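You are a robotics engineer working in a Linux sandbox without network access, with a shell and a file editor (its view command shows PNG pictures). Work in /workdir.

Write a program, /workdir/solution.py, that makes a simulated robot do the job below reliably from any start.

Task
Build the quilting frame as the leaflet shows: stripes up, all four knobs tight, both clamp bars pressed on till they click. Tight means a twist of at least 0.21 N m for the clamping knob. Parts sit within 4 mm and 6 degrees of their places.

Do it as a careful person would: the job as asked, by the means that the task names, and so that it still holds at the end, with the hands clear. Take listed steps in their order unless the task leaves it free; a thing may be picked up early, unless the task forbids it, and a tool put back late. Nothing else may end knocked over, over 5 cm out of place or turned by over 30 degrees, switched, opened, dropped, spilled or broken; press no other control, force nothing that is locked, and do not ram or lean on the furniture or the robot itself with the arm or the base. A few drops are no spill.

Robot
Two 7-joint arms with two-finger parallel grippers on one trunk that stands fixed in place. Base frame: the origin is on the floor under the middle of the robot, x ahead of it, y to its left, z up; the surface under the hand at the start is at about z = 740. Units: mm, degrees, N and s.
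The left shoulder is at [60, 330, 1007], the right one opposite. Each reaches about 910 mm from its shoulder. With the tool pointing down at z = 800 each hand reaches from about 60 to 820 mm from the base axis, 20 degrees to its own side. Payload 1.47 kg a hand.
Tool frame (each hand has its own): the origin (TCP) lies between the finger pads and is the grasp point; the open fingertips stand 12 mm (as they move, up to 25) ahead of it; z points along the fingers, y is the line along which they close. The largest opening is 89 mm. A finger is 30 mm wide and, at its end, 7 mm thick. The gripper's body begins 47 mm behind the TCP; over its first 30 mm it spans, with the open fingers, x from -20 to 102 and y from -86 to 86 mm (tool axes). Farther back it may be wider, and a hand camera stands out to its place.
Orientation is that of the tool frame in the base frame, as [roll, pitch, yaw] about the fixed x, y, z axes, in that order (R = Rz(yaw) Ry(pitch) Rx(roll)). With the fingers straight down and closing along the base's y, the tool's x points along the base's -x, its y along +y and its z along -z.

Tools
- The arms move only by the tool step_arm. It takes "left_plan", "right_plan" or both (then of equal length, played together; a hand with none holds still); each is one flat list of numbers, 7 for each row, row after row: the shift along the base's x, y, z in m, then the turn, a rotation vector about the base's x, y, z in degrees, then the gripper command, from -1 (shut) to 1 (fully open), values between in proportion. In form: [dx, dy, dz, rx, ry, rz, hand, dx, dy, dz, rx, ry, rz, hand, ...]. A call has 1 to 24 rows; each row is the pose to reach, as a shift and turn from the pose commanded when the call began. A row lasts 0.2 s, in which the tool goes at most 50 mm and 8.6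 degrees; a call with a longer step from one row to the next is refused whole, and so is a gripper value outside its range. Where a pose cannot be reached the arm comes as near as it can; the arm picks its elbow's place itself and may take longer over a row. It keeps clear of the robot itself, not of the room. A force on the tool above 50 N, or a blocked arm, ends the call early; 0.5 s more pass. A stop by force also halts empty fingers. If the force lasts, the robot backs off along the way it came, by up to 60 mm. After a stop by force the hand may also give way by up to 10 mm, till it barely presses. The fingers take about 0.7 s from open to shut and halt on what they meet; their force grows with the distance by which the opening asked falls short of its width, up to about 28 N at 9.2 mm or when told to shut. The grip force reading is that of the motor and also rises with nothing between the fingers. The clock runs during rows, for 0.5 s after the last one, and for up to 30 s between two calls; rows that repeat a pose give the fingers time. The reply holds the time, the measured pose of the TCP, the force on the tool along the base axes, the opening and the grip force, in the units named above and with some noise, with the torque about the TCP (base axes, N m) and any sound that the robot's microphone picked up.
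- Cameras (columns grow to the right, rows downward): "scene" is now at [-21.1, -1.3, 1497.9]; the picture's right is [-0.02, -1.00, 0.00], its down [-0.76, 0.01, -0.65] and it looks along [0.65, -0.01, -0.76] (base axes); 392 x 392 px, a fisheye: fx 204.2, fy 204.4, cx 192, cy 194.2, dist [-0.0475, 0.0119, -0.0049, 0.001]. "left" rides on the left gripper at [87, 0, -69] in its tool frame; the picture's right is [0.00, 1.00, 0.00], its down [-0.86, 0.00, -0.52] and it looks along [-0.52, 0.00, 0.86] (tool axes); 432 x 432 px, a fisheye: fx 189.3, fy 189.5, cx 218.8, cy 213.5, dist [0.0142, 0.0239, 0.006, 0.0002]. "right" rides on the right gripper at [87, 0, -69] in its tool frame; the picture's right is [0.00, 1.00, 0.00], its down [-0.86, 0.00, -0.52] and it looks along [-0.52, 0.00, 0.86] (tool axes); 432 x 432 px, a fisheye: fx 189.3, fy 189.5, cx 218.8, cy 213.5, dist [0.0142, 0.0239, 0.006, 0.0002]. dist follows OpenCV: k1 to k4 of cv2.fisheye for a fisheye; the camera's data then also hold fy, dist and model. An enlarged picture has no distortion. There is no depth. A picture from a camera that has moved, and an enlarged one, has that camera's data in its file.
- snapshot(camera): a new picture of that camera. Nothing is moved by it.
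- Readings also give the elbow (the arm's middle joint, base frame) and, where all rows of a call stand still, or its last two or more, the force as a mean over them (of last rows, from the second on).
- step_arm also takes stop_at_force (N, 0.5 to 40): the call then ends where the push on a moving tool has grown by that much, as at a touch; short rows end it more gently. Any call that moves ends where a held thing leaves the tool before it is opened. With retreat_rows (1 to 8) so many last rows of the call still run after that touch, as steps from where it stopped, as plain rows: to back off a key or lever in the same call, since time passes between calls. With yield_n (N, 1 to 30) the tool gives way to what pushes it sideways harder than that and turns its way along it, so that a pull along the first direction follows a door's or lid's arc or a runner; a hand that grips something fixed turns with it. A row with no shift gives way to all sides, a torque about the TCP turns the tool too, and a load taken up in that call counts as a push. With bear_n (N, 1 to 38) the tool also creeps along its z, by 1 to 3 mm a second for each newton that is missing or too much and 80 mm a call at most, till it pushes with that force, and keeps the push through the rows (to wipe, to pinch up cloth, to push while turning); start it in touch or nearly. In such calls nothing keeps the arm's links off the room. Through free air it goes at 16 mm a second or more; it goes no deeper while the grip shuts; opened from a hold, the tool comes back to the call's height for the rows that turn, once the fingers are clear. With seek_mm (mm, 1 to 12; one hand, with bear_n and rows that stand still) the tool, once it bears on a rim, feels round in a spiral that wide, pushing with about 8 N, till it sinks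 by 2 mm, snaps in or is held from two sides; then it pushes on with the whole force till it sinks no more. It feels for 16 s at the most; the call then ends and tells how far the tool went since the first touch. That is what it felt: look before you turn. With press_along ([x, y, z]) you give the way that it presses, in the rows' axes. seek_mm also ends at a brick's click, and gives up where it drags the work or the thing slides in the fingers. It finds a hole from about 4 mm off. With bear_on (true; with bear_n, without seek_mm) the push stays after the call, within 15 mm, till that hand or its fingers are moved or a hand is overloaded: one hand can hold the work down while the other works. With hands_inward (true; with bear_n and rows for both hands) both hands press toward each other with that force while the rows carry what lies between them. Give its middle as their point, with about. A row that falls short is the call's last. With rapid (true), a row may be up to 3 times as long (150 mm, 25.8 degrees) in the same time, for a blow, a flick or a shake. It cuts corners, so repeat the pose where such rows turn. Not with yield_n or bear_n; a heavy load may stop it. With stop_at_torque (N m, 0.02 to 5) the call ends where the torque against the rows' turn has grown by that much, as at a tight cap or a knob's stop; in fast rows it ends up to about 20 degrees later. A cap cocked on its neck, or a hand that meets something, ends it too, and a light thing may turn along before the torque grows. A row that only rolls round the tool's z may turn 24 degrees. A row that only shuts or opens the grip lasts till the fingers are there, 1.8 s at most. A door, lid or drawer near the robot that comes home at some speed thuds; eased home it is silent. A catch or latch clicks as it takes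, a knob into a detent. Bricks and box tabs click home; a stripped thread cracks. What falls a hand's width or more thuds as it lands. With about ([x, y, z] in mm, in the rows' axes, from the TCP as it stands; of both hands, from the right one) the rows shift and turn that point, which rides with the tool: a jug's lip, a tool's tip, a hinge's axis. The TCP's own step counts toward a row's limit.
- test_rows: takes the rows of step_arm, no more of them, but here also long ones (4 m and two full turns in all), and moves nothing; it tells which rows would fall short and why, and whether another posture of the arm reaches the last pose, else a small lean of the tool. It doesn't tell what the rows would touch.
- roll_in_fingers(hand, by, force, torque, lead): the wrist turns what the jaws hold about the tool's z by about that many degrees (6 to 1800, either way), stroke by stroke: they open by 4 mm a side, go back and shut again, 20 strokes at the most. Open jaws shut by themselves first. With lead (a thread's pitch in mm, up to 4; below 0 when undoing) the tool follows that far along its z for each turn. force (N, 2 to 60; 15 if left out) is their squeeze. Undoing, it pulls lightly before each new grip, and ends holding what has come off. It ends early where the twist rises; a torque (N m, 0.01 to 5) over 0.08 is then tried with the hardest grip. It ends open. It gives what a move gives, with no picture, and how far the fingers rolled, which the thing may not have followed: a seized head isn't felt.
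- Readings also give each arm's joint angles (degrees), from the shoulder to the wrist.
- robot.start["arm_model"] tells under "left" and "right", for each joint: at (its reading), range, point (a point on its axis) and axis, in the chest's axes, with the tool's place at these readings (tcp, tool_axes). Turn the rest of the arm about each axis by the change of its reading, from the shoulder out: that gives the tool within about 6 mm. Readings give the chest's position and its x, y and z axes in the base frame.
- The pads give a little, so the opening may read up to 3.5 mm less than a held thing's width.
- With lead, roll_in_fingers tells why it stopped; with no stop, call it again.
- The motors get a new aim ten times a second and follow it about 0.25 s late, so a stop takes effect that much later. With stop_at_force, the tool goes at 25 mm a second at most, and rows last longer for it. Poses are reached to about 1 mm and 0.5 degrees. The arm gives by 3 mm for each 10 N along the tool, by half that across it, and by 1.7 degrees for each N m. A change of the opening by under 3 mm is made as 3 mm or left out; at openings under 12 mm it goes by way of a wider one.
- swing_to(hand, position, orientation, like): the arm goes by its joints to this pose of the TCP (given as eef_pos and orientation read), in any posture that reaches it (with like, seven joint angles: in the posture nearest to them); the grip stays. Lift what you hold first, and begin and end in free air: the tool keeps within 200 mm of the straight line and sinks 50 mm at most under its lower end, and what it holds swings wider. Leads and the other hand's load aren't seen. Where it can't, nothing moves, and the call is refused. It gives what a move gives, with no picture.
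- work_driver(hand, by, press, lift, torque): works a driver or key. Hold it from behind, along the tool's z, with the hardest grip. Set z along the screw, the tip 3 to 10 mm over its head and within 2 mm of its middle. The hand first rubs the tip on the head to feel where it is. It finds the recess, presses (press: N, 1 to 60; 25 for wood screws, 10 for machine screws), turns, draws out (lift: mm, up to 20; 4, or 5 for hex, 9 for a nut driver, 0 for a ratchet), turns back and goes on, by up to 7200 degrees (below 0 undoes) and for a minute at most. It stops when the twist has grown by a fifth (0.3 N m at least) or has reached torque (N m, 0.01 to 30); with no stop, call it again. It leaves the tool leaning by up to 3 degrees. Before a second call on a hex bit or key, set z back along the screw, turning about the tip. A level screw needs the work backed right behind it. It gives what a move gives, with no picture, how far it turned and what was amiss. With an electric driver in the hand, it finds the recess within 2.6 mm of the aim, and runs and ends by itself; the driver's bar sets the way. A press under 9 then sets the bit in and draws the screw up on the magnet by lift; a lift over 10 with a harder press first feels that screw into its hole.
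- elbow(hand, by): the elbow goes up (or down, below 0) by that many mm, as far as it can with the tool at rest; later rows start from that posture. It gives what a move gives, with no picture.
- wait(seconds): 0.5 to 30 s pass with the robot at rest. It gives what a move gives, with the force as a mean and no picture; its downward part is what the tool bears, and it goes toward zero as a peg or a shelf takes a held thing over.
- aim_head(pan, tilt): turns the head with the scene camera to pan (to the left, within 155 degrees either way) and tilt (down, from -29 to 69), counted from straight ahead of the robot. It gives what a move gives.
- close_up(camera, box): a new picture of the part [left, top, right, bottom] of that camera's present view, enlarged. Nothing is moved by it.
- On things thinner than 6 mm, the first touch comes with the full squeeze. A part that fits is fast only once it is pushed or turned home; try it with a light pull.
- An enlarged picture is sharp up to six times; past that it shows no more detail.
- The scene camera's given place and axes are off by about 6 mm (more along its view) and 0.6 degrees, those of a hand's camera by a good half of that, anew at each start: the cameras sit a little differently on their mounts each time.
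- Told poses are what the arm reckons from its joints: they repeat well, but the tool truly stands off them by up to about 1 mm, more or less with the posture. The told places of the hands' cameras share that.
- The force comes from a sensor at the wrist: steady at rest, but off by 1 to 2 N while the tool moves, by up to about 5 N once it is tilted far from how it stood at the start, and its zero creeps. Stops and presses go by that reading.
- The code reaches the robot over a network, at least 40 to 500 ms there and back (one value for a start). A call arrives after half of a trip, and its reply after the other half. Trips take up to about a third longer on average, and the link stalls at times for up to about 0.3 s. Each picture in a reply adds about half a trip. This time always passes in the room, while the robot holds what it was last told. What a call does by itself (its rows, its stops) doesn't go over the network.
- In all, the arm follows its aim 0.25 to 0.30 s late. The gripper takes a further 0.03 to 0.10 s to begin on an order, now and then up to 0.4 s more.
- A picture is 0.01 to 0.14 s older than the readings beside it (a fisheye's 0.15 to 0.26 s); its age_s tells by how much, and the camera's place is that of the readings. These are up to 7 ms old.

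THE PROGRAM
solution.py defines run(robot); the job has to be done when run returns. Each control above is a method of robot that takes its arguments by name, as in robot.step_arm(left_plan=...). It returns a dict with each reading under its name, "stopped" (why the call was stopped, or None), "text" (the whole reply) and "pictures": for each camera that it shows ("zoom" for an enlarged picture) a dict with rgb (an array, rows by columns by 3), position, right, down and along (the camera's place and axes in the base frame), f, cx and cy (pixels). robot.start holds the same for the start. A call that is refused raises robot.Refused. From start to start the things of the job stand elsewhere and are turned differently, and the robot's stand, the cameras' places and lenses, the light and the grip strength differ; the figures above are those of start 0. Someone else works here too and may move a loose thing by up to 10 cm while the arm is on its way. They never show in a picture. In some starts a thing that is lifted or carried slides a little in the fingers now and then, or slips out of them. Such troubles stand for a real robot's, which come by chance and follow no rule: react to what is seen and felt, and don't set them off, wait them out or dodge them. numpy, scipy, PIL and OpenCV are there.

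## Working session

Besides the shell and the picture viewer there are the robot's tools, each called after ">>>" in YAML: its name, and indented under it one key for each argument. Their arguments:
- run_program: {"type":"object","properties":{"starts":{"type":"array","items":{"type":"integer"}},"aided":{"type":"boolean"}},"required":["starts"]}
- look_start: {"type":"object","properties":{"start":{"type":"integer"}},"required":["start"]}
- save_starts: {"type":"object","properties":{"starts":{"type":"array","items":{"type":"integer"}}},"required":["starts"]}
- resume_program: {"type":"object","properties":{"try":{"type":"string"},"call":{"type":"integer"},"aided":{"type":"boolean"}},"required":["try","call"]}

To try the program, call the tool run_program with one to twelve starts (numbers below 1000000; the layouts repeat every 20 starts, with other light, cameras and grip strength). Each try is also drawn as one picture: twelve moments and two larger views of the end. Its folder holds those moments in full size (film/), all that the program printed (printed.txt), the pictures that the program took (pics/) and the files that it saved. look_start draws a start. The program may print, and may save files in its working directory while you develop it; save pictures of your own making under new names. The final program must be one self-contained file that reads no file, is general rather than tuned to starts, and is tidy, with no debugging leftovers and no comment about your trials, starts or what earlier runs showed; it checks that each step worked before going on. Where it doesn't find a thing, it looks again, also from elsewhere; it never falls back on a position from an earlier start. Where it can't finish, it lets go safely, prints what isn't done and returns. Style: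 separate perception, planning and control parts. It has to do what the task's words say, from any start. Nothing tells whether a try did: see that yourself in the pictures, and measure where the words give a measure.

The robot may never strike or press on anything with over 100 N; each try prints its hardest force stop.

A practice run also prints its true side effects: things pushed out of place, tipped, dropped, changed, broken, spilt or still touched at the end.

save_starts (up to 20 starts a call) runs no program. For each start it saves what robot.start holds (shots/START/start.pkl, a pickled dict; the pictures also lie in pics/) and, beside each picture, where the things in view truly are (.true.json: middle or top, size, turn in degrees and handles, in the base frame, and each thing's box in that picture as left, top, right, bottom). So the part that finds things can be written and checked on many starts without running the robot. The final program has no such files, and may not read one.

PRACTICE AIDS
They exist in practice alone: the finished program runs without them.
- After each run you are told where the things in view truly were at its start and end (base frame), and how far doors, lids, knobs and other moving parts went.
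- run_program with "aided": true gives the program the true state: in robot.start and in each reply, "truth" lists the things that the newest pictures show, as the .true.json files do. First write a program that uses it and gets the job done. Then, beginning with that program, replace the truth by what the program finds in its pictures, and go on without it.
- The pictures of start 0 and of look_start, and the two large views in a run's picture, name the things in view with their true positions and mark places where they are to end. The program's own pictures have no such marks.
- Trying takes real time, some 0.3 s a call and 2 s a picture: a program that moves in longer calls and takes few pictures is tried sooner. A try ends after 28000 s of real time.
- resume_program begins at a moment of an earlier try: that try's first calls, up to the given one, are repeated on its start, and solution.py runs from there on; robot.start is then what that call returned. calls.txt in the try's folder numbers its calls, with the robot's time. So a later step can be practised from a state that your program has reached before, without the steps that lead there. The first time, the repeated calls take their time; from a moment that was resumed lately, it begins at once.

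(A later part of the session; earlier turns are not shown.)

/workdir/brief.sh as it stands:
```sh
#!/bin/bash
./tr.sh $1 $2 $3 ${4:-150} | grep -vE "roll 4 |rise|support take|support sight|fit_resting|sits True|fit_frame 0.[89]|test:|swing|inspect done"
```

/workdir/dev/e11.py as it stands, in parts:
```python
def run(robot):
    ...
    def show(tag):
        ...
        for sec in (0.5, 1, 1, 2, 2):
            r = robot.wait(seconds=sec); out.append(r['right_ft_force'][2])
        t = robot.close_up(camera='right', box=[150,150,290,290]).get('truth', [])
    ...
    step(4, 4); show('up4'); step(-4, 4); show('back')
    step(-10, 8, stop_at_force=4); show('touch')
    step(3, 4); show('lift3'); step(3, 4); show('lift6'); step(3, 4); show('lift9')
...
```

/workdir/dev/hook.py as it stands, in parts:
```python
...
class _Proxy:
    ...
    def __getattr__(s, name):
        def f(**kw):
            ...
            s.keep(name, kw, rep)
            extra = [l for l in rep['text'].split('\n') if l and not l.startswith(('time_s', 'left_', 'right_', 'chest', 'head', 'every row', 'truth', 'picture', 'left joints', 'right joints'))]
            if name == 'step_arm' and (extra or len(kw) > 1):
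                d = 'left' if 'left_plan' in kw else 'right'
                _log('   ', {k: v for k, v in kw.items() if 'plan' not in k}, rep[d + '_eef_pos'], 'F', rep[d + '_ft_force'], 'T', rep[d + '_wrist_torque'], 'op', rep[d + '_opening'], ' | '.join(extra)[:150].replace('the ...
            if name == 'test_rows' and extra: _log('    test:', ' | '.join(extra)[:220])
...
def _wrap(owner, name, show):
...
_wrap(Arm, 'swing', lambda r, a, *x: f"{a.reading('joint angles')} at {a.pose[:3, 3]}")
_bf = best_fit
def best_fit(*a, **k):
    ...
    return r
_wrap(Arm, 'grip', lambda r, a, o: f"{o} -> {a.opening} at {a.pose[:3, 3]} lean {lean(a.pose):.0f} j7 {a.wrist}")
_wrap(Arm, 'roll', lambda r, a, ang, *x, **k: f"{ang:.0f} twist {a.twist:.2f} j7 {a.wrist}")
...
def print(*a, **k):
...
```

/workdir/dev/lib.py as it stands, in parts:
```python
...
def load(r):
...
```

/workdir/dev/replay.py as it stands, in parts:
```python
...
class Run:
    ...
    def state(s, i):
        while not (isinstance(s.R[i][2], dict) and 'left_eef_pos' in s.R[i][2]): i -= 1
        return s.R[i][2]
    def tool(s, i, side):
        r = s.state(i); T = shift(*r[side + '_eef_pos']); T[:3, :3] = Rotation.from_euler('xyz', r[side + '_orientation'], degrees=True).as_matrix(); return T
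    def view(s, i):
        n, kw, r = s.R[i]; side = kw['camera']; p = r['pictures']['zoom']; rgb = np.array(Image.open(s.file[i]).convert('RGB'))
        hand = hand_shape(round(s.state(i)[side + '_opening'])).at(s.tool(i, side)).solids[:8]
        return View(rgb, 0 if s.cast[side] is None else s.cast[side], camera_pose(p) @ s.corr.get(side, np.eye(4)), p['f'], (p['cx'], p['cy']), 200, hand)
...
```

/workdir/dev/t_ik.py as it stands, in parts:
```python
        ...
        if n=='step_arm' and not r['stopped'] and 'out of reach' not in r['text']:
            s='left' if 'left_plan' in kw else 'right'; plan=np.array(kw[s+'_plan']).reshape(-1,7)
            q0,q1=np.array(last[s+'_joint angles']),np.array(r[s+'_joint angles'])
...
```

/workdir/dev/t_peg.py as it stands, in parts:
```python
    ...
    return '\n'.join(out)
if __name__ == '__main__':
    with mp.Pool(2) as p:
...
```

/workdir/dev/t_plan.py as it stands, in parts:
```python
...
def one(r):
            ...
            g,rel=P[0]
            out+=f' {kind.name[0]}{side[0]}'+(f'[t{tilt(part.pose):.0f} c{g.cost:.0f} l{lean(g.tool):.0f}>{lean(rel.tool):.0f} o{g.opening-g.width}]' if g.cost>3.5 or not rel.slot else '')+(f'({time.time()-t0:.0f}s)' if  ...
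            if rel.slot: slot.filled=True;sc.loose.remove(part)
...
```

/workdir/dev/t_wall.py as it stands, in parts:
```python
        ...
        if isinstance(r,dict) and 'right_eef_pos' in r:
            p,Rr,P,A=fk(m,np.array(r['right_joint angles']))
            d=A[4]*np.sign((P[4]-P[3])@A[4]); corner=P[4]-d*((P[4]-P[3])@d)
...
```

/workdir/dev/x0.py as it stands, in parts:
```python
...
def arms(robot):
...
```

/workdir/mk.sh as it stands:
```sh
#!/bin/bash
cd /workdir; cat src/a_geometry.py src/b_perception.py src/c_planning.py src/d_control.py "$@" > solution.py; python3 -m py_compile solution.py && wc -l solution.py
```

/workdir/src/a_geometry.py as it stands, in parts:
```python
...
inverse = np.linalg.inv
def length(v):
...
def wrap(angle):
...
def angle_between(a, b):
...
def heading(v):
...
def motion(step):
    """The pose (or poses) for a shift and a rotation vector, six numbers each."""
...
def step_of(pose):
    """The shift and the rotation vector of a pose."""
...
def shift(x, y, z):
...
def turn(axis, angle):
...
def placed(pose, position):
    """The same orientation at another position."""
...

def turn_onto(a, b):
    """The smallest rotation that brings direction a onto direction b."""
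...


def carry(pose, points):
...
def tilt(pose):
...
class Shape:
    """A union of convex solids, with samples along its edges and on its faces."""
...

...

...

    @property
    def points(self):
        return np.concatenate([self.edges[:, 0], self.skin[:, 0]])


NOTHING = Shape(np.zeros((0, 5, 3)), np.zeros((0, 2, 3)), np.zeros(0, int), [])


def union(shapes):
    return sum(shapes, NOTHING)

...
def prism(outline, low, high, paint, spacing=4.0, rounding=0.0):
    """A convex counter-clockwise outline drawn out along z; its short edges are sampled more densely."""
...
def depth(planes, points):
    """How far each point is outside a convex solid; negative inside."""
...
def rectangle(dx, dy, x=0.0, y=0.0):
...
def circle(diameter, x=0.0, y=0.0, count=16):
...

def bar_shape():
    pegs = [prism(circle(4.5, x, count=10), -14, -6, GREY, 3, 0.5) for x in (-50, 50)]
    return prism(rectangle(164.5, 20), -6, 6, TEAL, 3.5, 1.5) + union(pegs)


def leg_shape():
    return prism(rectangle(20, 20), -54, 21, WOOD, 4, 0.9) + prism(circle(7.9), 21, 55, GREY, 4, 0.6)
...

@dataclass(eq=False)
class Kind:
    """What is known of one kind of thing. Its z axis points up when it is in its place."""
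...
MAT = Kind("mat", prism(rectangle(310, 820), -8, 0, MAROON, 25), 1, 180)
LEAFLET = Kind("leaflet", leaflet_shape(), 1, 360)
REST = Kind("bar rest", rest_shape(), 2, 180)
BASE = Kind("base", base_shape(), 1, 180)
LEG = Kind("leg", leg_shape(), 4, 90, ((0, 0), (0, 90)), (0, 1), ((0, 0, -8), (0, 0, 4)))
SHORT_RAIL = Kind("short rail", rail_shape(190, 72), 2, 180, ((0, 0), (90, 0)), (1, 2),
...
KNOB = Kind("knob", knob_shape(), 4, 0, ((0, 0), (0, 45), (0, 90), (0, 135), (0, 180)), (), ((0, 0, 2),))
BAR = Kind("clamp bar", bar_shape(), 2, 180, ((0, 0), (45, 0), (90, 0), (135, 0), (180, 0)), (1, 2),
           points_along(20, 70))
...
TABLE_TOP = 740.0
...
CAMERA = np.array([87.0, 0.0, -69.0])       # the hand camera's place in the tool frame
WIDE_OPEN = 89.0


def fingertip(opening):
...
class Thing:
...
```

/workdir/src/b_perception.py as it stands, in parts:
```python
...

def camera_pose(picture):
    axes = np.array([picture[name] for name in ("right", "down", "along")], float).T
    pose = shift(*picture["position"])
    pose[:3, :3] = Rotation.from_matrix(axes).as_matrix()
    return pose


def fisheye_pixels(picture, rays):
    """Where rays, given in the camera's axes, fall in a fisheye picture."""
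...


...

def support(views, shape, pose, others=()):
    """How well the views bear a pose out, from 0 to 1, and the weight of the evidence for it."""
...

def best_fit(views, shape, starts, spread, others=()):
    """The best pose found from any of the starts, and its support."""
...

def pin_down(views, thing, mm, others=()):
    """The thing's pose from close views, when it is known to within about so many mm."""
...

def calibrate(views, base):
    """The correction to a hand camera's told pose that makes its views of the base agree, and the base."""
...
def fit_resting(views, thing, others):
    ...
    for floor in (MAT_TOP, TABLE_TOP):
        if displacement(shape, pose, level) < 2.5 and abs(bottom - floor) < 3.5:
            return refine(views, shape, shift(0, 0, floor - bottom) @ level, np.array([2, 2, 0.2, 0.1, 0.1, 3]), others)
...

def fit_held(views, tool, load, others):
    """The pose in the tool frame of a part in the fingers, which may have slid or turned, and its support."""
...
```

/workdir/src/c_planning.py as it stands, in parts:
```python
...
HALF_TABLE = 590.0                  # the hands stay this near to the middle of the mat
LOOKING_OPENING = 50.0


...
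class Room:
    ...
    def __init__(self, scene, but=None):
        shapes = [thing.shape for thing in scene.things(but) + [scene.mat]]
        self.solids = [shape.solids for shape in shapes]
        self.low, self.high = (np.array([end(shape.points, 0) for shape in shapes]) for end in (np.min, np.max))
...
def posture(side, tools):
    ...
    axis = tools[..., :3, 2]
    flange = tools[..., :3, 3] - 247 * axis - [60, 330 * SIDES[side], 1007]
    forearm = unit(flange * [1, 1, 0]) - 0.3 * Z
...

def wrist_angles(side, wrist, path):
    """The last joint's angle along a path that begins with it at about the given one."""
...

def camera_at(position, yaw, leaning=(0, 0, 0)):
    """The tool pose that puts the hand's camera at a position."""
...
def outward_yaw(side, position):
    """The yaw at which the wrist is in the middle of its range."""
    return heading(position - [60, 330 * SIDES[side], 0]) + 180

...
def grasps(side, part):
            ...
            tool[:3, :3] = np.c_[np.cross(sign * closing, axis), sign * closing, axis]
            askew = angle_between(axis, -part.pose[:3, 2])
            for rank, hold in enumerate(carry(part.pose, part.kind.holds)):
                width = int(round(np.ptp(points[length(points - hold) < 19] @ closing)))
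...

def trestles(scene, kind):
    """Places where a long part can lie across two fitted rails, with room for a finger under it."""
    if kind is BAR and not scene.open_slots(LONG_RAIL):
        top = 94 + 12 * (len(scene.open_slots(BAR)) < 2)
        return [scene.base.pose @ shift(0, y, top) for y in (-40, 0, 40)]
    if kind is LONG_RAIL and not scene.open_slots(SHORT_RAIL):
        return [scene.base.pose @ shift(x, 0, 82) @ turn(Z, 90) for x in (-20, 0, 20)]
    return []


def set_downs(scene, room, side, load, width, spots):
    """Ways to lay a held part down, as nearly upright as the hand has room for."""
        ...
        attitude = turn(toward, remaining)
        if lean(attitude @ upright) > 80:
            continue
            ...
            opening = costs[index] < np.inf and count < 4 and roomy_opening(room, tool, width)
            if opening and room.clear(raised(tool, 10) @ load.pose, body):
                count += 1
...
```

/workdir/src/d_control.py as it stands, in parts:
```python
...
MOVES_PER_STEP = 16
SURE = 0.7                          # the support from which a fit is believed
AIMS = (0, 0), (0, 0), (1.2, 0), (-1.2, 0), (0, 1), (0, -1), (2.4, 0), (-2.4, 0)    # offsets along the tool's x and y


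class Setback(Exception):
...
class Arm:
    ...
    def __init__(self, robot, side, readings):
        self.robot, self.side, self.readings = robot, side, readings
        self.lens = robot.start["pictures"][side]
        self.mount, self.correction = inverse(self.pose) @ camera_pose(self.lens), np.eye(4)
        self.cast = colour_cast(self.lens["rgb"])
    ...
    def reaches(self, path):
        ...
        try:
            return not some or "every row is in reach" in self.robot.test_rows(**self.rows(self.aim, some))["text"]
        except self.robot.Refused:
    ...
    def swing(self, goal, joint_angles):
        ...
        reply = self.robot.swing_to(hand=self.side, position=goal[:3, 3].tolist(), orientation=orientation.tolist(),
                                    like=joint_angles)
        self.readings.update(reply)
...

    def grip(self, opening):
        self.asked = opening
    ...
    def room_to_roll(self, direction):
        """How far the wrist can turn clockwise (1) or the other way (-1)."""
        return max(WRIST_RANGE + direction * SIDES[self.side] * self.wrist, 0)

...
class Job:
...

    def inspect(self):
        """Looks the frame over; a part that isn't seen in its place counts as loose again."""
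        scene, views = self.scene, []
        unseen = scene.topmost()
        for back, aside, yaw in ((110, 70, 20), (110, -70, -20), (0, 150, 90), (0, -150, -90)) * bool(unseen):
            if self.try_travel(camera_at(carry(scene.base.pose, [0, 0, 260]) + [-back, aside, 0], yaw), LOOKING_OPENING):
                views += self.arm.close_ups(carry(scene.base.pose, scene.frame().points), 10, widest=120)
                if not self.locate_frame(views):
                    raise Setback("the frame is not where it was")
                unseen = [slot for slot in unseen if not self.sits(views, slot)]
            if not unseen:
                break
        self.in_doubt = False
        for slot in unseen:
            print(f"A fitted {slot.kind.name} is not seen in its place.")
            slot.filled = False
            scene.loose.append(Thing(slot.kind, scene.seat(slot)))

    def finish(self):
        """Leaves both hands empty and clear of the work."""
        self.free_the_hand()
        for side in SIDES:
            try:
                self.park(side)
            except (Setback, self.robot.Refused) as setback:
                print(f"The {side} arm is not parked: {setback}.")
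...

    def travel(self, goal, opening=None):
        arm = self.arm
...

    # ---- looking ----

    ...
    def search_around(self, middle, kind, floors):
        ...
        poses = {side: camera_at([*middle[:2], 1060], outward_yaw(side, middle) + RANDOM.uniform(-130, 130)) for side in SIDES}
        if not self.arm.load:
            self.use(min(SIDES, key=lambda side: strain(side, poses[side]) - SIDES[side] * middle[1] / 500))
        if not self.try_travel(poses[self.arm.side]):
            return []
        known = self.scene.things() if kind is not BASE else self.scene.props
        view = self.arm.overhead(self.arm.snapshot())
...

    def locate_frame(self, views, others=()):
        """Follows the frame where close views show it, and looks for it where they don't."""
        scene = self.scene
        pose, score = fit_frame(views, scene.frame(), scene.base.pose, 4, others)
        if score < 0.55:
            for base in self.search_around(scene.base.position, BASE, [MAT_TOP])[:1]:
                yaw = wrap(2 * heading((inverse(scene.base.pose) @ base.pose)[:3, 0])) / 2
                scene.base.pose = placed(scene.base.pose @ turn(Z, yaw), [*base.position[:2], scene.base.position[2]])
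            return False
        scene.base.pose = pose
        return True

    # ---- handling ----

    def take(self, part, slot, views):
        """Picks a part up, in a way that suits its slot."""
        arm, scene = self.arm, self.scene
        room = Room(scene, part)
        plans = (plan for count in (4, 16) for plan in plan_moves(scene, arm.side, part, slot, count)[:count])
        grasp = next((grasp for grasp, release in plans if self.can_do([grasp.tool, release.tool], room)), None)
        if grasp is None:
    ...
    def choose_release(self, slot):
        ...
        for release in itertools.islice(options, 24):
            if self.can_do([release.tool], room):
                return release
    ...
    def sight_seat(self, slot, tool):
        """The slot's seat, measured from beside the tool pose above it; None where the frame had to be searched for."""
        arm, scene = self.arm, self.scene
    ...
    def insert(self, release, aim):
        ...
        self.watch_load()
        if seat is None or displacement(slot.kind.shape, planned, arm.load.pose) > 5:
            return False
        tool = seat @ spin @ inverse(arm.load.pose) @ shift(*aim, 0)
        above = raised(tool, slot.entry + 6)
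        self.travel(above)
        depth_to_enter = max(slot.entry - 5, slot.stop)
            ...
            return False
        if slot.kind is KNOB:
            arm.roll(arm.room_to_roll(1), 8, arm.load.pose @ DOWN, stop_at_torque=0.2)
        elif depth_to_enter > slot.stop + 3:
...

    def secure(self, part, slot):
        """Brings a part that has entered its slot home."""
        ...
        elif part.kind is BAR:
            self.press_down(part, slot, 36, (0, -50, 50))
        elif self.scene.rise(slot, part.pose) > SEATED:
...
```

```bash
cd /workdir; cp -r src /tmp/src_v16; python3 - <<'E'
import re
def sub(path, old, new, count=1):
    s=open(path).read()
    assert s.count(old)>=1, (path, old[:60])
    assert count!=1 or s.count(old)==1, ('multiple', old[:60])
    open(path,'w').write(s.replace(old,new))
def between(path, a, b, new):
    s=open(path).read(); i=s.index(a); j=s.index(b,i)
    open(path,'w').write(s[:i]+new+s[j:])
A,B,C,D=('src/'+n for n in ('a_geometry.py','b_perception.py','c_planning.py','d_control.py'))

# ---- geometry
sub(A,'''def bar_shape():
    pegs = [prism(circle(4.5, x, count=10), -14, -6, GREY, 3, 0.5) for x in (-50, 50)]
    return prism(rectangle(164.5, 20), -6, 6, TEAL, 3.5, 1.5) + union(pegs)


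''','''BAR_BODY = prism(rectangle(164.5, 20), -6, 6, TEAL, 3.5, 1.5)
BAR_PEGS = union(prism(circle(4.5, x, count=10), -14, -6, GREY, 3, 0.5) for x in (-50, 50))


''')
sub(A,'BAR = Kind("clamp bar", bar_shape(), 2,','BAR = Kind("clamp bar", BAR_BODY + BAR_PEGS, 2,')
sub(A,'''@dataclass(eq=False)
class Thing:''','''class Linkage:
    """An arm's joints, from the robot's own model of them."""

    def __init__(self, model, chest):
        self.zero, self.limits = np.array(model["at"]), np.array(model["range"]) + [JOINT_MARGIN, -JOINT_MARGIN]
        self.points, self.axes = carry(chest, model["point"]), np.array(model["axis"]) @ chest[:3, :3].T
        self.tool = chest @ pose_from(model["tcp"], model["tool_axes"])

    def chain(self, angles):
        """The tool pose at these joint angles, and a point on each joint's axis with its direction."""
        def turned(poses, vectors):
            return (poses[:, :3, :3] @ vectors[..., None])[..., 0]

        turns = motion(np.c_[0 * self.axes, self.axes * (angles - self.zero)[:, None]])
        turns = placed(turns, self.points - turned(turns, self.points))
        links = np.array(list(itertools.accumulate(turns, np.matmul)))
        return links[-1] @ self.tool, turned(links, self.points) + links[:, :3, 3], turned(links, self.axes)

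    def track(self, angles, path, elbow_limit):
        """The joint angles after a path, on which they change as little as they can, as the robot's do.

        None if a pose is out of reach, a joint comes to its end, or the elbow's y falls below the limit.
        """
        tool, points, axes = self.chain(angles)
        elbow_limit = min(elbow_limit, points[3, 1] - 2)
        low, high = np.minimum(self.limits[:, 0], angles - 1), np.maximum(self.limits[:, 1], angles + 1)
        for goal in path:
            for share in (0.5, 1):
                slopes = np.r_[np.cross(axes, tool[:3, 3] - points).T / 1000, axes.T]
                miss = np.r_[np.degrees((goal - tool)[:3, 3] / 1000), step_of(goal @ inverse(tool))[3:]]
                angles = angles + share * slopes.T @ np.linalg.solve(slopes @ slopes.T + 2e-5 * np.eye(6), miss)
                tool, points, axes = self.chain(angles)
            if length((goal - tool)[:3, 3]) > 6 or points[3, 1] < elbow_limit or any((angles < low) | (angles > high)):
                return None
        return angles


@dataclass(eq=False)
class Thing:''')
sub(A,'''def turn_onto(a, b):''','''def pose_from(position, axes):
    """The pose with these x, y and z axes, made exactly square."""
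    pose = shift(*position)
    pose[:3, :3] = Rotation.from_matrix(np.transpose(axes)).as_matrix()
    return pose


def turn_onto(a, b):''')
sub(A,'''WIDE_OPEN = 89.0
''','''WIDE_OPEN = 89.0
JOINT_MARGIN = 6.0                          # planned moves keep this far from the ends of the joints
''')

# ---- perception
between(B,'def camera_pose(picture):','def fisheye_pixels','''def camera_pose(picture):
    return pose_from(picture["position"], [picture[name] for name in ("right", "down", "along")])


''')
between(B,'def support(views','def best_fit','''def edge_hits(view, edges, pose):
    """For each edge sample, how well the picture shows an edge just there, from 0 to 1."""
    found, _, scale, strength = find_edges(view, edges, pose, 0.5)
    miss = length(found - view.project(carry(pose, edges[:, 0])))
    return np.sqrt(strength) * ramp(miss / np.maximum(0.5 * scale, 0.8), 2, 1)


def support(views, shape, pose, others=()):
    """How well the views bear a pose out, from 0 to 1, and the weight of the evidence for it."""
    hits, paints = [np.zeros(0)], []
    for view in views:
        part = view.visible(shape, pose, others)
        if len(part.edges):
            hits.append(edge_hits(view, part.edges, pose))
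            paints.append(paint_score(view, part, pose[None], 0)[0])
    hits = np.concatenate(hits)
    if len(hits) < 15:
        return 0.0, -np.inf
    paint = np.mean(paints)
    return float(hits.mean() * ramp(paint, 0.1, 0.65)), float((hits - 0.5).sum() + len(hits) * (paint - 0.8) / 2)


''')
between(B,'def pin_down(views','def calibrate','''def peg_evidence(views, pose, others):
    """How much speaks for a clamp bar's pegs being where this pose puts them; zero where they are hidden."""
    total = 0.0
    for view in views:
        pegs = view.visible(Shape(BAR_PEGS.edges, BAR_PEGS.skin, BAR_PEGS.paint, BAR.shape.solids), pose, others)
        if len(pegs.edges):
            total += (edge_hits(view, pegs.edges, pose) + paint_score(view, pegs, pose[None], 0) - 0.4).sum()
    return total


def pin_down(views, thing, mm, others=()):
    """The thing's pose from close views, when it is known to within about so many mm."""
    shape, starts = thing.kind.shape, [thing.pose @ attitude for attitude in attitudes(thing.kind)]
    pose, _ = best_fit(views, shape, starts * (1 + (len(starts) < 3)), spreads(mm, 15), others)
    if thing.kind is BAR:
        pose = max(pose, pose @ turn(X, 180), key=lambda pose: peg_evidence(views, pose, others))
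    return Thing(thing.kind, *best_fit(views, shape, [pose, pose], spreads(2.5, 6), others))


''')

# ---- planning
sub(C,'''LOOKING_OPENING = 50.0
''','''ELBOW_ROOM = 425.0                  # and the right elbow this near, as a wall runs along that end of the table
LOOKING_OPENING = 50.0
SHOULDERS = {side: np.array([60, 330 * sign, 1007]) for side, sign in SIDES.items()}
COLUMNS = [prism(circle(160, x, y, 12), TABLE_TOP, z + 80, GREY, 60) for x, y, z in SHOULDERS.values()]
''')
sub(C,'''for thing in scene.things(but) + [scene.mat]]
''','''for thing in scene.things(but) + [scene.mat]] + COLUMNS
''')
sub(C,"247 * axis - [60, 330 * SIDES[side], 1007]","247 * axis - SHOULDERS[side]")
between(C,'def wrist_angles','def camera_at','''def routes(start, goal, body, room):
    """Ways up, across and down at the lowest clear height, with the tool turning the short and the long way."""
    def at(point, height):
        return np.r_[point[:2], height, point[3:]]

    first, last = coordinates(start), coordinates(goal)
    short = wrap(last[6] - first[6])
    for last[6] in first[6] + short, first[6] + short - np.copysign(360, short):
        for height in max(first[2], last[2]) + np.arange(0, 260, 20):
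            across = line(at(first, height), at(last, height))
            if all(room.clear(pose, body, 12) for pose in across):
                yield line(first, at(first, height)) + across + line(at(last, height), last)
                break


def way_through(linkage, angles, start, stops, dip, body, room):
    """A path for an arm through these poses, or None; the last mm before each, the dip, run along the tool."""
    path = []
    for stop in stops:
        before = backed(stop, dip)
        for way in routes(start, before, body, room):
            way += [stop, stop, before] * (dip > 0)
            after = linkage.track(angles, way, room.middle - ELBOW_ROOM)
            if after is not None:
                break
        else:
            return None
        path, angles, start = path + way, after, before
    return path


def plain_stance(side, x, aside):
    """A tool pose high above the table, and the arm's joint angles there with the elbow straight up."""
    place = np.array([x, SIDES[side] * aside, 1080])
    yaw = outward_yaw(side, place)
    return tool_pose(place, yaw), np.array([SIDES[side] * wrap(180 - yaw), -23, 0, 121, 0, 82, 0])


def home(side):
    return plain_stance(side, 400, 220)


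def parking(scene, side):
    """The stance beside the mat in which an arm is out of the other's way."""
    return plain_stance(side, 350, np.clip(SIDES[side] * scene.mat.position[1] + 470, 400, 600))


''')
sub(C,"heading(position - [60, 330 * SIDES[side], 0]) + 180","heading(position - SHOULDERS[side]) + 180")
sub(C,'''            askew = angle_between(axis, -part.pose[:3, 2])
''','''            askew = min(angle_between(axis, -part.pose[:3, 2]), 90 if part.kind.symmetry == 180 else 180)
''')
between(C,'def trestles','def set_downs','''def trestles(scene, kind):
    """Places where a long part can lie across two fitted ones, with room for a finger under it."""
    if kind is BAR and not scene.open_slots(KNOB):
        return [scene.base.pose @ shift(0, y, 111) for y in (-115, 115)]
    if kind is LONG_RAIL and not scene.open_slots(SHORT_RAIL):
        return [scene.base.pose @ shift(x, 0, 82) @ turn(Z, 90) for x in (-40, 0, 40)]
    return []


''')
sub(C,"if lean(attitude @ upright) > 80:","if lean(attitude @ upright) > 95:")
sub(C,"room.clear(raised(tool, 10) @ load.pose, body)","room.clear(raised(tool, 16) @ load.pose, body)")

# ---- control
sub(D,'SURE = 0.7                          # the support','SURE = 0.62                         # the support')
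sub(D,'''        self.lens = robot.start["pictures"][side]
''','''        self.linkage = Linkage(readings["arm_model"][side], pose_from(readings["chest position"], readings["chest axes"]))
        self.lens = readings["pictures"][side]
''')
between(D,'''    @property
    def wrist(self):''','''    @property
    def twist''','''    @property
    def joints(self):
        return self.reading("joint angles")

    @property
    def contorted(self):
        """Whether the elbow has drifted far from its plain place above the arm."""
        return abs(self.joints[[2, 4]]).max() > 25

''')
sub(D,"like=joint_angles)","like=joint_angles.tolist())")
sub(D,"SIDES[self.side] * self.wrist, 0)","SIDES[self.side] * self.joints[-1], 0)")
sub(D,'''    def grip(self, opening):''','''    def weigh(self):
        """The downward pull on the tool, with an offset that changes only slowly."""
        self.readings.update(self.robot.wait(seconds=1.5))
        return -self.reading("ft_force")[2]

    def grip(self, opening):''')
between(D,'    def inspect(self):','    def finish(self):','''    def inspect(self):
        """Looks the frame over; a part that isn't seen in its place counts as loose again."""
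        scene, views, unseen = self.scene, [], self.scene.topmost()
        sides = sorted(SIDES, key=lambda side: side != self.arm.side)
        for side, (back, aside, yaw) in itertools.product(sides, VIEWPOINTS):
            if views and not unseen:
                break
            if side != self.arm.side:
                self.use(side)
            place = scene.base.position + [-back, SIDES[side] * aside, 260]
            if self.try_travel(camera_at(place, SIDES[side] * yaw), LOOKING_OPENING):
                views += self.arm.close_ups(carry(scene.base.pose, scene.frame().points), 10, widest=120)
                if not self.locate_frame(views):
                    self.find_frame()
                    raise Setback("the frame is not where it was")
                unseen = [slot for slot in unseen if not self.sits(views, slot)]
        if not views:
            raise Unreachable("the frame can't be looked at")
        self.in_doubt = False
        for slot in unseen:
            print(f"A fitted {slot.kind.name} is not seen in its place.")
            slot.filled = False
            scene.loose.append(Thing(slot.kind, scene.seat(slot)))

''')
sub(D,'''    # offsets along the tool's x and y
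''','''    # offsets along the tool's x and y
VIEWPOINTS = (110, 70, 0), (110, -50, -20), (0, 150, 70), (0, -110, -90)    # of the frame: back, aside and yaw
''')
between(D,'    def travel(self, goal','    # ---- looking ----','''    def direct_way(self, stops, room, dip=0.0):
        """A path through these poses that the arm can follow from its present posture, or None."""
        arm = self.arm
        path = way_through(arm.linkage, arm.joints, arm.aim, stops, dip, arm.body, room)
        return path if path is not None and arm.reaches(path) else None

    def way(self, stops, room, dip=0.0):
        """A path through these poses, or None; if that is what it takes, the arm first goes to its plain posture."""
        arm, (start, angles) = self.arm, home(self.arm.side)
        path = self.direct_way(stops, room, dip)
        if path is None and abs(arm.joints - angles).max() > 5:
            if way_through(arm.linkage, angles, start, stops, dip, arm.body, room) is not None:
                self.withdraw(start, angles)
                return self.direct_way(stops, room, dip)
        return path

    def try_travel(self, goal, opening=None):
        """Goes to a pose, coming from above; tells whether there was a way."""
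        self.arm.asked = opening if opening is not None else self.arm.asked
        path = self.way([goal], Room(self.scene))
        if path is not None:
            self.arm.follow(path)
        return path is not None

    def travel(self, goal, opening=None):
        if not self.try_travel(goal, opening):
            raise Unreachable("a pose is out of reach")

    def withdraw(self, goal, angles):
        """Brings the hand high above the work and swings the arm from there to a plain stance."""
        arm, room, middle = self.arm, Room(self.scene), home(self.arm.side)[0]
        places = [middle @ turn(Z, yaw) for yaw in (0, 60, -60, 120, -120)] + [raised(arm.aim, 1040 - arm.aim[2, 3])]
        if arm.pose[2, 3] < 1040:
            arm.follow(next(filter(None, (self.direct_way([place], room) for place in places)), []))
        if arm.pose[2, 3] < 980:
            raise Unreachable(f"the {arm.side} arm has no way up")
        arm.swing(goal, angles)

    def use(self, side):
        """Puts one arm to work and parks the other."""
        for other in SIDES.keys() - {side}:
            self.park(other)
        self.arm = self.arms[side]
        if self.arm.contorted:
            self.withdraw(*home(side))

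    def park(self, side):
        self.arm, (goal, angles) = self.arms[side], parking(self.scene, side)
        if length((self.arm.pose - goal)[:3, 3]) > 25 or self.arm.contorted:
            self.withdraw(goal, angles)

''')
sub(D,"known = self.scene.things() if kind is not BASE else self.scene.props","known = self.scene.things() if kind in PARTS else self.scene.props")
sub(D,'''        if not self.arm.load:
            self.use(min(SIDES, key=lambda side: strain(side, poses[side]) - SIDES[side] * middle[1] / 500))
''','''        self.use(min(SIDES, key=lambda side: strain(side, poses[side]) - SIDES[side] * middle[1] / 500))
''')
between(D,'    def locate_frame(self','    # ---- handling ----','''    def locate_frame(self, views, others=()):
        """Follows the frame in close views; tells whether they show it."""
        scene = self.scene
        for mm in (4, 10):
            pose, score = fit_frame(views, scene.frame(), scene.base.pose, mm, others)
            if score > 0.55:
                scene.base.pose = pose
                return True
        return False

    def find_frame(self):
        """Looks for the frame, as far as it is built, in a wide view."""
        base = self.scene.base
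        for found in self.search_around(base.position, Kind("frame", self.scene.frame(), 1, 360), [MAT_TOP])[:1]:
            yaw = wrap(2 * heading((inverse(base.pose) @ found.pose)[:3, 0])) / 2
            base.pose = placed(base.pose @ turn(Z, yaw), [*found.position[:2], base.position[2]])

''')
sub(D,"if self.can_do([grasp.tool, release.tool], room)), None)","if self.way([grasp.tool, release.tool], room, 30)), None)")
sub(D,"if self.can_do([release.tool], room):","if self.way([release.tool], room, 30):")
sub(D,'''"""The slot's seat, measured from beside the tool pose above it; None where the frame had to be searched for."""''','''"""The slot's seat, measured from beside the tool pose above it."""''')
sub(D,'''        if not self.locate_frame(views):
            return None
''','''        if not self.locate_frame(views):
            raise Setback("the frame is not where it was")
''')
sub(D,"if seat is None or displacement(","if displacement(")
between(D,'''        above = raised(tool, slot.entry + 6)
''','''        if slot.kind is KNOB:
            arm.roll(arm.room''','''        self.travel(raised(tool, slot.entry + 6))
        weight = arm.weigh() if slot.kind is KNOB else None
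        depth_to_enter = max(slot.entry - 5, slot.stop)
        arm.feel(raised(tool, depth_to_enter if depth_to_enter > slot.stop + 3 else slot.stop - 3), 4)
        self.watch_load()
        entered = scene.rise(slot, arm.pose @ arm.load.pose) < (slot.entry + depth_to_enter) / 2 + 0.4
        if not (entered or slot.kind is KNOB and self.thread_has_caught(weight)):
            arm.move(raised(arm.pose, 16), 8)
            return False
''')
sub(D,'''    def secure(self, part, slot):''','''    def thread_has_caught(self, weight):
        """Whether the held knob is on its stud; if so, the leg's weight comes with it in a small lift."""
        arm, low = self.arm, self.arm.pose
        arm.move(raised(low, 6), 2)
        caught = arm.weigh() > weight + 0.4
        if caught:
            arm.feel(raised(low, -2), 4)
        return caught

    def secure(self, part, slot):''')
s=open('dev/hook.py').read().replace('j7 {a.wrist}','j7 {a.joints[-1]}').replace("'head', 'every row',","'head', 'every row', 'hardest press', 'stops so far',")
s=s.replace("_bf = best_fit","""_wrap(Job, 'thread_has_caught', lambda r, *a: r)
_wrap(Arm, 'weigh', lambda r, *a: f"{r:.2f}")
_wrap(Job, 'withdraw', lambda r, j, *a: traceback.extract_stack(limit=3)[0].name)
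_bf = best_fit""")
open('dev/hook.py','w').write(s)
E
./mk.sh dev/hook.py; grep -n "wrist\b\|can_do\|straighten" src/*.py
```

```text
2073 solution.py
src/a_geometry.py:278:    """Fingers, palm, camera and wrist in the tool frame; the first six solids are the fingers."""
src/c_planning.py:169:    """About how far the wrist is from the shoulder, and the last joint's angle, at a tool pose (or poses)."""
src/c_planning.py:242:    """The yaw at which the wrist is in the middle of its range."""
src/d_control.py:148:        """How far the wrist can turn clockwise (1) or the other way (-1)."""
```

```bash
cd /workdir; python3 - <<'E'
s=open('src/c_planning.py').read()
old=s[s.index("    first, last = coordinates(start), coordinates(goal)\n    short"):s.index("        for height in max(first[2]")]
s=s.replace(old,"""    first, last = coordinates(start), coordinates(goal)
    short = wrap(last[6] - first[6])
    for angle in short, short - np.copysign(360, short):
        last[6] = first[6] + angle
""")
open('src/c_planning.py','w').write(s)
E
ls shots; ls shots/1 shots/1/pics; python3 - <<'E'
import json,glob
for s in (1,8,13):
    T={}
    for f in glob.glob(f'/workdir/shots/{s}/**/*.true.json',recursive=True):
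        d=json.load(open(f)); d=d if isinstance(d,list) else d.get('things',d)
        for t in d: T[(t['name'],tuple(round(x) for x in t['centre']))]=t
    print(s,len(T))
    if s==8:
        for t in T.values(): print({k:t[k] for k in ('name','centre','size','yaw','tilt')})
E
```

```text
0
1
10
11
12
13
14
15
16
17
18
19
2
3
4
5
6
7
8
9
shots/1:
pics
start.pkl

shots/1/pics:
000_left.json
000_left.png
000_left.true.json
000_right.json
000_right.png
000_right.true.json
000_scene.json
000_scene.png
000_scene.true.json
1 16
8 16
{'name': 'frame base', 'centre': [527.0, -23.0, 759.0], 'size': [280.0, 190.0, 22.0], 'yaw': -90.0, 'tilt': 0}
{'name': 'frame leg', 'centre': [586.0, 168.0, 802.0], 'size': [20.0, 20.0, 109.0], 'yaw': -90.0, 'tilt': 0}
{'name': 'frame leg', 'centre': [588.0, -212.0, 802.0], 'size': [20.0, 20.0, 109.0], 'yaw': -90.0, 'tilt': 0}
{'name': 'frame leg', 'centre': [511.0, 167.0, 802.0], 'size': [20.0, 20.0, 109.0], 'yaw': -90.0, 'tilt': 0}
{'name': 'frame leg', 'centre': [513.0, -213.0, 802.0], 'size': [20.0, 20.0, 109.0], 'yaw': -90.0, 'tilt': 0}
{'name': 'short rail', 'centre': [521.0, 227.0, 754.0], 'size': [190.0, 26.0, 12.0], 'yaw': 0.0, 'tilt': 0}
{'name': 'striped long rail', 'centre': [481.0, 287.0, 754.0], 'size': [280.0, 26.0, 12.0], 'yaw': 0.0, 'tilt': 0}
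{'name': 'short rail', 'centre': [524.0, -273.0, 754.0], 'size': [190.0, 26.0, 12.0], 'yaw': 0.0, 'tilt': 0}
{'name': 'striped long rail', 'centre': [484.0, -333.0, 754.0], 'size': [280.0, 26.0, 12.0], 'yaw': 0.0, 'tilt': 0}
{'name': 'clamping knob', 'centre': [332.0, -249.0, 756.0], 'size': [30.0, 30.0, 17.0], 'yaw': -26.0, 'tilt': 0}
{'name': 'clamping knob', 'centre': [376.0, -120.0, 756.0], 'size': [30.0, 30.0, 17.0], 'yaw': -34.0, 'tilt': 0}
{'name': 'clamping knob', 'centre': [385.0, 89.0, 756.0], 'size': [30.0, 30.0, 17.0], 'yaw': -130.0, 'tilt': 0}
{'name': 'clamping knob', 'centre': [418.0, -202.0, 756.0], 'size': [30.0, 30.0, 17.0], 'yaw': -79.0, 'tilt': 0}
{'name': 'clamp bar', 'centre': [561.0, 392.0, 754.0], 'size': [165.0, 20.0, 20.0], 'yaw': 156.0, 'tilt': 5}
{'name': 'clamp bar', 'centre': [456.0, -470.0, 750.0], 'size': [165.0, 20.0, 20.0], 'yaw': 165.0, 'tilt': 180}
{'name': 'bar rest', 'centre': [501.0, 352.0, 755.0], 'size': [40.0, 160.0, 14.0], 'yaw': -90.0, 'tilt': 0}
13 16
```

```bash
cd /workdir; cat > dev/mock.py <<'E'
"""Kinematics-only dry run of the job on made-up layouts."""
from lib import *
import lib, multiprocessing as mp, traceback, builtins
START = pickle.load(open('/workdir/shots/13/start.pkl', 'rb'))
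class Fake:
    class Refused(Exception): pass
    def __init__(s, n):
        s.start = pickle.load(open(f'/workdir/shots/{n % 20}/start.pkl', 'rb')); st = s.start
        s.L = {d: Linkage(st['arm_model'][d], pose_from(st['chest position'], st['chest axes'])) for d in SIDES}
        s.F = {d: Linkage(st['arm_model'][d], pose_from(st['chest position'], st['chest axes'])) for d in SIDES}
        for d in SIDES: s.F[d].limits = np.array(st['arm_model'][d]['range'])
        s.q = {d: np.array(st[d + '_joint angles']) for d in SIDES}; s.op = {d: 89 for d in SIDES}; s.width = 20; s.log = []; s.elbow = 0; s.swings = 0; s.calls = 0
        s.start.update(s.rep())
    def rep(s):
        r = {'stopped': None, 'text': 'every row is in reach snap'}
        for d in SIDES:
            T = s.L[d].chain(s.q[d])[0]
            r.update({d + '_eef_pos': T[:3, 3], d + '_orientation': Rotation.from_matrix(T[:3, :3]).as_euler('xyz', degrees=True), d + '_joint angles': s.q[d], d + '_opening': s.op[d], d + '_ft_force': [0, 0, 0], d + '_wrist_torque': -T[:3, 2] * getattr(s, 'tw', 0)})
        return r
    def test_rows(s, **k): return {'text': 'every row is in reach'}
    def wait(s, **k): return s.rep()
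    def step_arm(s, **k):
        d = 'left' if 'left_plan' in k else 'right'; rows = np.array(k[d + '_plan']).reshape(-1, 7); T = s.L[d].chain(s.q[d])[0]; s.calls += 1
        path = [placed(motion(np.r_[0, 0, 0, r[3:6]]) @ T, T[:3, 3] + 1000 * r[:3]) for r in rows]
        for p in path:
            q = s.F[d].track(s.q[d], [p], -2000)
            if q is None: s.log.append(f'SHORT[{[f.name for f in traceback.extract_stack()[-5:-2]]} {s.q[d].round()}]'); break
            s.q[d] = q
            if d == 'right': s.elbow = min(s.elbow, s.L[d].chain(q)[1][3, 1])
        o = (rows[-1, 6] + 1) * 44.5; s.op[d] = o if o > 1 else s.width
        r = s.rep(); s.tw = 0.5 if 'stop_at_torque' in k and k['stop_at_torque'] < 0.16 else getattr(s, 'tw', 0) * (o < 1)
        if s.tw and 'stop_at_torque' in k: r['stopped'] = 'torque'
        if 'stop_at_force' in k and traceback.extract_stack()[-4].name == 'press_down': r['stopped'] = 'force'
        return r
    def swing_to(s, hand, position, orientation, like):
        G = shift(*position); G[:3, :3] = Rotation.from_euler('xyz', orientation, degrees=True).as_matrix()
        s.q[hand] = s.F[hand].track(np.array(like), straight(s.L[hand].chain(np.array(like))[0], G) + [G], -2000); s.swings += 1
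        return s.rep()
def layout(n):
    g = np.random.default_rng(n); B = shift(g.uniform(410, 575), g.uniform(-180, 32), 759) @ turn(Z, g.uniform(-3, 3))
    sc = Scene(Thing(BASE, B)); sc.mat = Thing(MAT, B @ shift(-45, 0, -11)); sc.props = [Thing(LEAFLET, B @ shift(165, g.uniform(-100, 100), -19))]
    def put(kind, x, y, yaw=0, lay=(0, 0), floor=748):
        p = carry(B, [x, y, 0]); return Thing(kind, shift(p[0], p[1], 0) @ lying(kind, lay, heading(B[:3, 0]) + yaw, floor), 1)
    def free(t, m=6):
        return not any(min(depth(pl, t.shape.points).min() for pl in o.shape.solids) < m for o in sc.things()) and t.position[0] > B[0, 3] - 218 and abs(t.position[1] - B[1, 3]) < 460 and t.shape.points[:, 0].max() < B[0, 3] + 150
    for s in (1, -1):
        sc.loose += [put(LEG, -15, 190 * s), put(LEG, 60, 190 * s), put(SHORT_RAIL, -5, 250 * s), put(LONG_RAIL, -45, 310 * s)]
        sc.props.append(put(REST, -25, 375 * s))
    def scatter(make):
        for _ in range(300):
            t = make()
            if free(t): sc.loose.append(t); return
        raise SystemExit('no room')
    for k in range(4): scatter(lambda: put(KNOB, g.uniform(-215, -110), g.uniform(-240, 240), g.uniform(0, 360), (0, g.choice([0, 0, 0, 0, 0, 48, 90]))))
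    for s in (1, -1):
        if g.random() < 0.45: sc.loose.append(put(BAR, -25, 375 * s, floor=754))
        else: scatter(lambda: put(BAR, g.uniform(-100, 60), s * g.uniform(380, 450), g.uniform(-30, 30), (g.choice([39, -39, 90, -90, 180]), 0)))
    for _ in range(2):
        t = sc.loose[g.integers(12)]; sc.loose.remove(t)
        for _ in range(40):
            u = Thing(t.kind, placed(turn(Z, g.uniform(-30, 30)) @ t.pose, t.position + [*g.uniform(-70, 70, 2), 0]), 1)
            if free(u): t = u; break
        sc.loose.append(t)
    return sc
def settle(part):
    t = tilt(part.pose); rests = {BAR: (0, 90, 180) if part.position[2] > 830 else (39, 90, 180), KNOB: (0, 48, 90, 180)}.get(part.kind, (0, 90, 180))
    lim = {BAR: (30, 121) if part.position[2] > 830 else (59, 121), KNOB: (25, 75, 112)}.get(part.kind, (65, 115))
    goal = rests[int(np.searchsorted(lim, t))]; floor = part.shape.points[:, 2].min() - 1.5
    axis = np.cross(Z, part.pose[:3, 2]) if t > 0.5 else part.pose[:3, 0]
    part.pose = placed(turn(axis, goal - t) @ part.pose, part.position); part.pose = raised(part.pose, floor - part.shape.points[:, 2].min())
def one(n):
    robot = Fake(n); out = []; G = vars(lib)
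    G['print'] = lambda *a: out.append('!' + str(a[0]))
    G['pin_down'] = lambda v, t, *a: Thing(t.kind, t.pose, 1); G['fit_resting'] = lambda v, t, o: t.pose; G['support'] = lambda *a: (1, 1); G['refine'] = lambda v, s, p, *a: p
    G['fit_held'] = lambda v, t, l, o: (l.pose, 1); G['fit_frame'] = lambda v, s, p, *a: (p, 1); G['best_fit'] = lambda v, s, st, *a: (st[0], 1)
    G['calibrate'] = lambda close, base: (np.eye(4), base.pose) if len(close) >= 3 else None
    class J(Job):
        def survey(j):
            j.scene = layout(n); j.m = j.scene.mat.position[1]
            for side in SIDES: j.use(side); j.calibrate_camera()
        def take(j, part, slot, v):
            out.append(part.kind.name[:2] + j.arm.side[0] + (f'{tilt(part.pose):.0f}' if tilt(part.pose) > 3 else '')); j.cur = part; super().take(part, slot, v)
        def set_down(j, r):
            p = super().set_down(r); out.append(f'v{tilt(p.pose):.0f}' + 'T' * (p.position[2] > 830)); settle(p); return p
        def withdraw(j, *a):
            if traceback.extract_stack(limit=2)[0].name == 'way': out.append('~')
            super().withdraw(*a)
    Arm.close_ups = lambda a, *x, **k: [0]; Arm.snapshot = lambda a: 0; Arm.overhead = lambda a, p: 0
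    job = J(robot); grip = Arm.grip
    def g(a, o):
        f = sys._getframe(1); robot.width = f.f_locals['grasp'].width if f.f_code.co_name == 'take' else 30; grip(a, o)
    Arm.grip = g; t0 = time.time()
    try: ok = job.build(); job.finish()
    except Exception: ok = traceback.format_exc()[-700:]
    Arm.grip = grip
    return f"{n} {ok} base {job.scene.base.position[:2].round()} elbow room {robot.elbow - job.m + 600:.0f} swings {robot.swings} {time.time() - t0:.0f}s: " + ' '.join(o for o in out if len(o) != 3 or o[0] == 'v')[:420] + ' ' + ' '.join(robot.log)[:300]
if __name__ == '__main__':
    a = [int(x) for x in sys.argv[1:]]
    with mp.Pool(2) as p:
        for l in p.imap(one, range(*a) if len(a) == 2 and a[1] > a[0] else a): builtins.print(l, flush=True)
E
cd dev; OMP_NUM_THREADS=1 OPENBLAS_NUM_THREADS=1 timeout 560 python3 mock.py 0 12
```

```text
0 t recent call last):
  File "/workdir/dev/mock.py", line 93, in one
    try: ok = job.build(); job.finish()
              ~~~~~~~~~^^
  File "<string>", line 201, in build
  File "<string>", line 201, in <genexpr>
  File "<string>", line 207, in insist
  File "<string>", line 222, in fit_all
  File "<string>", line 239, in advance
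  File "<string>", line 529, in deliver
  File "/workdir/dev/mock.py", line 84, in set_down
    p = super().set_down(r); out.append(f'v{tilt(p.pose):.0f}' + 'T' * (p.position[2] > 830)); settle(p); return p
                                                                 ~~~~^~~~~~~~~~~~~~~~~~~~~~~
TypeError: can't multiply sequence by non-int of type 'numpy.bool'
 base [ 515. -123.] elbow room 293 swings 9 4s: ~ knl48 
1 True base [494.  21.] elbow room 197 swings 17 8s: !Setback: the knob does not get tight. !Setback: the knob does not get tight. !Setback: the knob does not get tight. !Setback: the knob does not get tight. 
2 t recent call last):
  File "/workdir/dev/mock.py", line 93, in one
    try: ok = job.build(); job.finish()
              ~~~~~~~~~^^
  File "<string>", line 201, in build
  File "<string>", line 201, in <genexpr>
  File "<string>", line 207, in insist
  File "<string>", line 222, in fit_all
  File "<string>", line 239, in advance
  File "<string>", line 529, in deliver
  File "/workdir/dev/mock.py", line 84, in set_down
    p = super().set_down(r); out.append(f'v{tilt(p.pose):.0f}' + 'T' * (p.position[2] > 830)); settle(p); return p
                                                                 ~~~~^~~~~~~~~~~~~~~~~~~~~~~
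TypeError: can't multiply sequence by non-int of type 'numpy.bool'
 base [ 453. -117.] elbow room 298 swings 11 5s: knr90 ~ 
3 t recent call last):
  File "/workdir/dev/mock.py", line 93, in one
    try: ok = job.build(); job.finish()
              ~~~~~~~~~^^
  File "<string>", line 201, in build
  File "<string>", line 201, in <genexpr>
  File "<string>", line 207, in insist
  File "<string>", line 222, in fit_all
  File "<string>", line 239, in advance
  File "<string>", line 529, in deliver
  File "/workdir/dev/mock.py", line 84, in set_down
    p = super().set_down(r); out.append(f'v{tilt(p.pose):.0f}' + 'T' * (p.position[2] > 830)); settle(p); return p
                                                                 ~~~~^~~~~~~~~~~~~~~~~~~~~~~
TypeError: can't multiply sequence by non-int of type 'numpy.bool'
 base [ 424. -130.] elbow room 261 swings 13 6s: ~ ~ ~ 
4 t recent call last):
  File "/workdir/dev/mock.py", line 93, in one
    try: ok = job.build(); job.finish()
              ~~~~~~~~~^^
  File "<string>", line 201, in build
  File "<string>", line 201, in <genexpr>
  File "<string>", line 207, in insist
  File "<string>", line 222, in fit_all
  File "<string>", line 239, in advance
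  File "<string>", line 529, in deliver
  File "/workdir/dev/mock.py", line 84, in set_down
    p = super().set_down(r); out.append(f'v{tilt(p.pose):.0f}' + 'T' * (p.position[2] > 830)); settle(p); return p
                                                                 ~~~~^~~~~~~~~~~~~~~~~~~~~~~
TypeError: can't multiply sequence by non-int of type 'numpy.bool'
 base [566. -72.] elbow room 306 swings 9 4s: knl90 
5 t recent call last):
  File "/workdir/dev/mock.py", line 93, in one
    try: ok = job.build(); job.finish()
              ~~~~~~~~~^^
  File "<string>", line 201, in build
  File "<string>", line 201, in <genexpr>
  File "<string>", line 207, in insist
  File "<string>", line 222, in fit_all
  File "<string>", line 239, in advance
  File "<string>", line 529, in deliver
  File "/workdir/dev/mock.py", line 84, in set_down
    p = super().set_down(r); out.append(f'v{tilt(p.pose):.0f}' + 'T' * (p.position[2] > 830)); settle(p); return p
                                                                 ~~~~^~~~~~~~~~~~~~~~~~~~~~~
TypeError: can't multiply sequence by non-int of type 'numpy.bool'
 base [543.  -9.] elbow room 94 swings 10 5s: knr90 
6 t recent call last):
  File "/workdir/dev/mock.py", line 93, in one
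    try: ok = job.build(); job.finish()
              ~~~~~~~~~^^
  File "<string>", line 201, in build
  File "<string>", line 201, in <genexpr>
  File "<string>", line 207, in insist
  File "<string>", line 222, in fit_all
  File "<string>", line 239, in advance
  File "<string>", line 529, in deliver
  File "/workdir/dev/mock.py", line 84, in set_down
    p = super().set_down(r); out.append(f'v{tilt(p.pose):.0f}' + 'T' * (p.position[2] > 830)); settle(p); return p
                                                                 ~~~~^~~~~~~~~~~~~~~~~~~~~~~
TypeError: can't multiply sequence by non-int of type 'numpy.bool'
 base [ 499. -107.] elbow room 296 swings 16 7s: knl48 !Setback: the knob does not get tight. !Setback: the knob does not get tight. !Setback: the hand can't get above a knob. !Setback: the knob does not get tight. !Setback: the knob does not get tight. clr90 
7 False base [513.  10.] elbow room 181 swings 25 9s: knr48 !Setback: the hand has no way to take a knob. knl48 !Setback: the hand has no way to take a knob. knr48 !Setback: the hand has no way to take a knob. knl48 !Setback: the hand has no way to take a knob. knr48 !Setback: the hand has no way to take a knob. knl48 !Setback: the hand has no way to take a knob. knr48 !Setback: the hand has no way to take a knob. knl48 !Setback: the hand has no way to take a knob. knr4 
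8 t recent call last):
  File "/workdir/dev/mock.py", line 93, in one
    try: ok = job.build(); job.finish()
              ~~~~~~~~~^^
  File "<string>", line 201, in build
  File "<string>", line 201, in <genexpr>
  File "<string>", line 207, in insist
  File "<string>", line 222, in fit_all
  File "<string>", line 239, in advance
  File "<string>", line 529, in deliver
  File "/workdir/dev/mock.py", line 84, in set_down
    p = super().set_down(r); out.append(f'v{tilt(p.pose):.0f}' + 'T' * (p.position[2] > 830)); settle(p); return p
                                                                 ~~~~^~~~~~~~~~~~~~~~~~~~~~~
TypeError: can't multiply sequence by non-int of type 'numpy.bool'
 base [464.  29.] elbow room 186 swings 11 4s: knr90 
9 t recent call last):
  File "/workdir/dev/mock.py", line 93, in one
    try: ok = job.build(); job.finish()
              ~~~~~~~~~^^
  File "<string>", line 201, in build
  File "<string>", line 201, in <genexpr>
  File "<string>", line 207, in insist
  File "<string>", line 222, in fit_all
  File "<string>", line 239, in advance
  File "<string>", line 529, in deliver
  File "/workdir/dev/mock.py", line 84, in set_down
    p = super().set_down(r); out.append(f'v{tilt(p.pose):.0f}' + 'T' * (p.position[2] > 830)); settle(p); return p
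                                                                 ~~~~^~~~~~~~~~~~~~~~~~~~~~~
TypeError: can't multiply sequence by non-int of type 'numpy.bool'
 base [ 554. -119.] elbow room 341 swings 9 4s: knl48 
10 False base [ 568. -136.] elbow room 238 swings 13 9s: ~ ~ ~ knr48 !Setback: the knob does not get tight. !Setback: the knob does not get tight. !Setback: the knob does not get tight. !Setback: the knob does not get tight. !Setback: the knob does not get tight. !Setback: the knob does not get tight. !Setback: the knob does not get tight. !Setback: the knob does not get tight. !Setback: the knob does not get tight. !Setback: the knob does not get tight. !Setback: the knob 
11 t recent call last):
  File "/workdir/dev/mock.py", line 93, in one
    try: ok = job.build(); job.finish()
              ~~~~~~~~~^^
  File "<string>", line 201, in build
  File "<string>", line 201, in <genexpr>
  File "<string>", line 207, in insist
  File "<string>", line 222, in fit_all
  File "<string>", line 239, in advance
  File "<string>", line 529, in deliver
  File "/workdir/dev/mock.py", line 84, in set_down
    p = super().set_down(r); out.append(f'v{tilt(p.pose):.0f}' + 'T' * (p.position[2] > 830)); settle(p); return p
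                                                                 ~~~~^~~~~~~~~~~~~~~~~~~~~~~
TypeError: can't multiply sequence by non-int of type 'numpy.bool'
 base [431. -74.] elbow room 273 swings 14 7s: knl48 !Setback: the hand has no way to take a knob. knr48 !Setback: the hand has no way to take a knob. knl48 !Setback: the hand has no way to take a knob. knr48 
```

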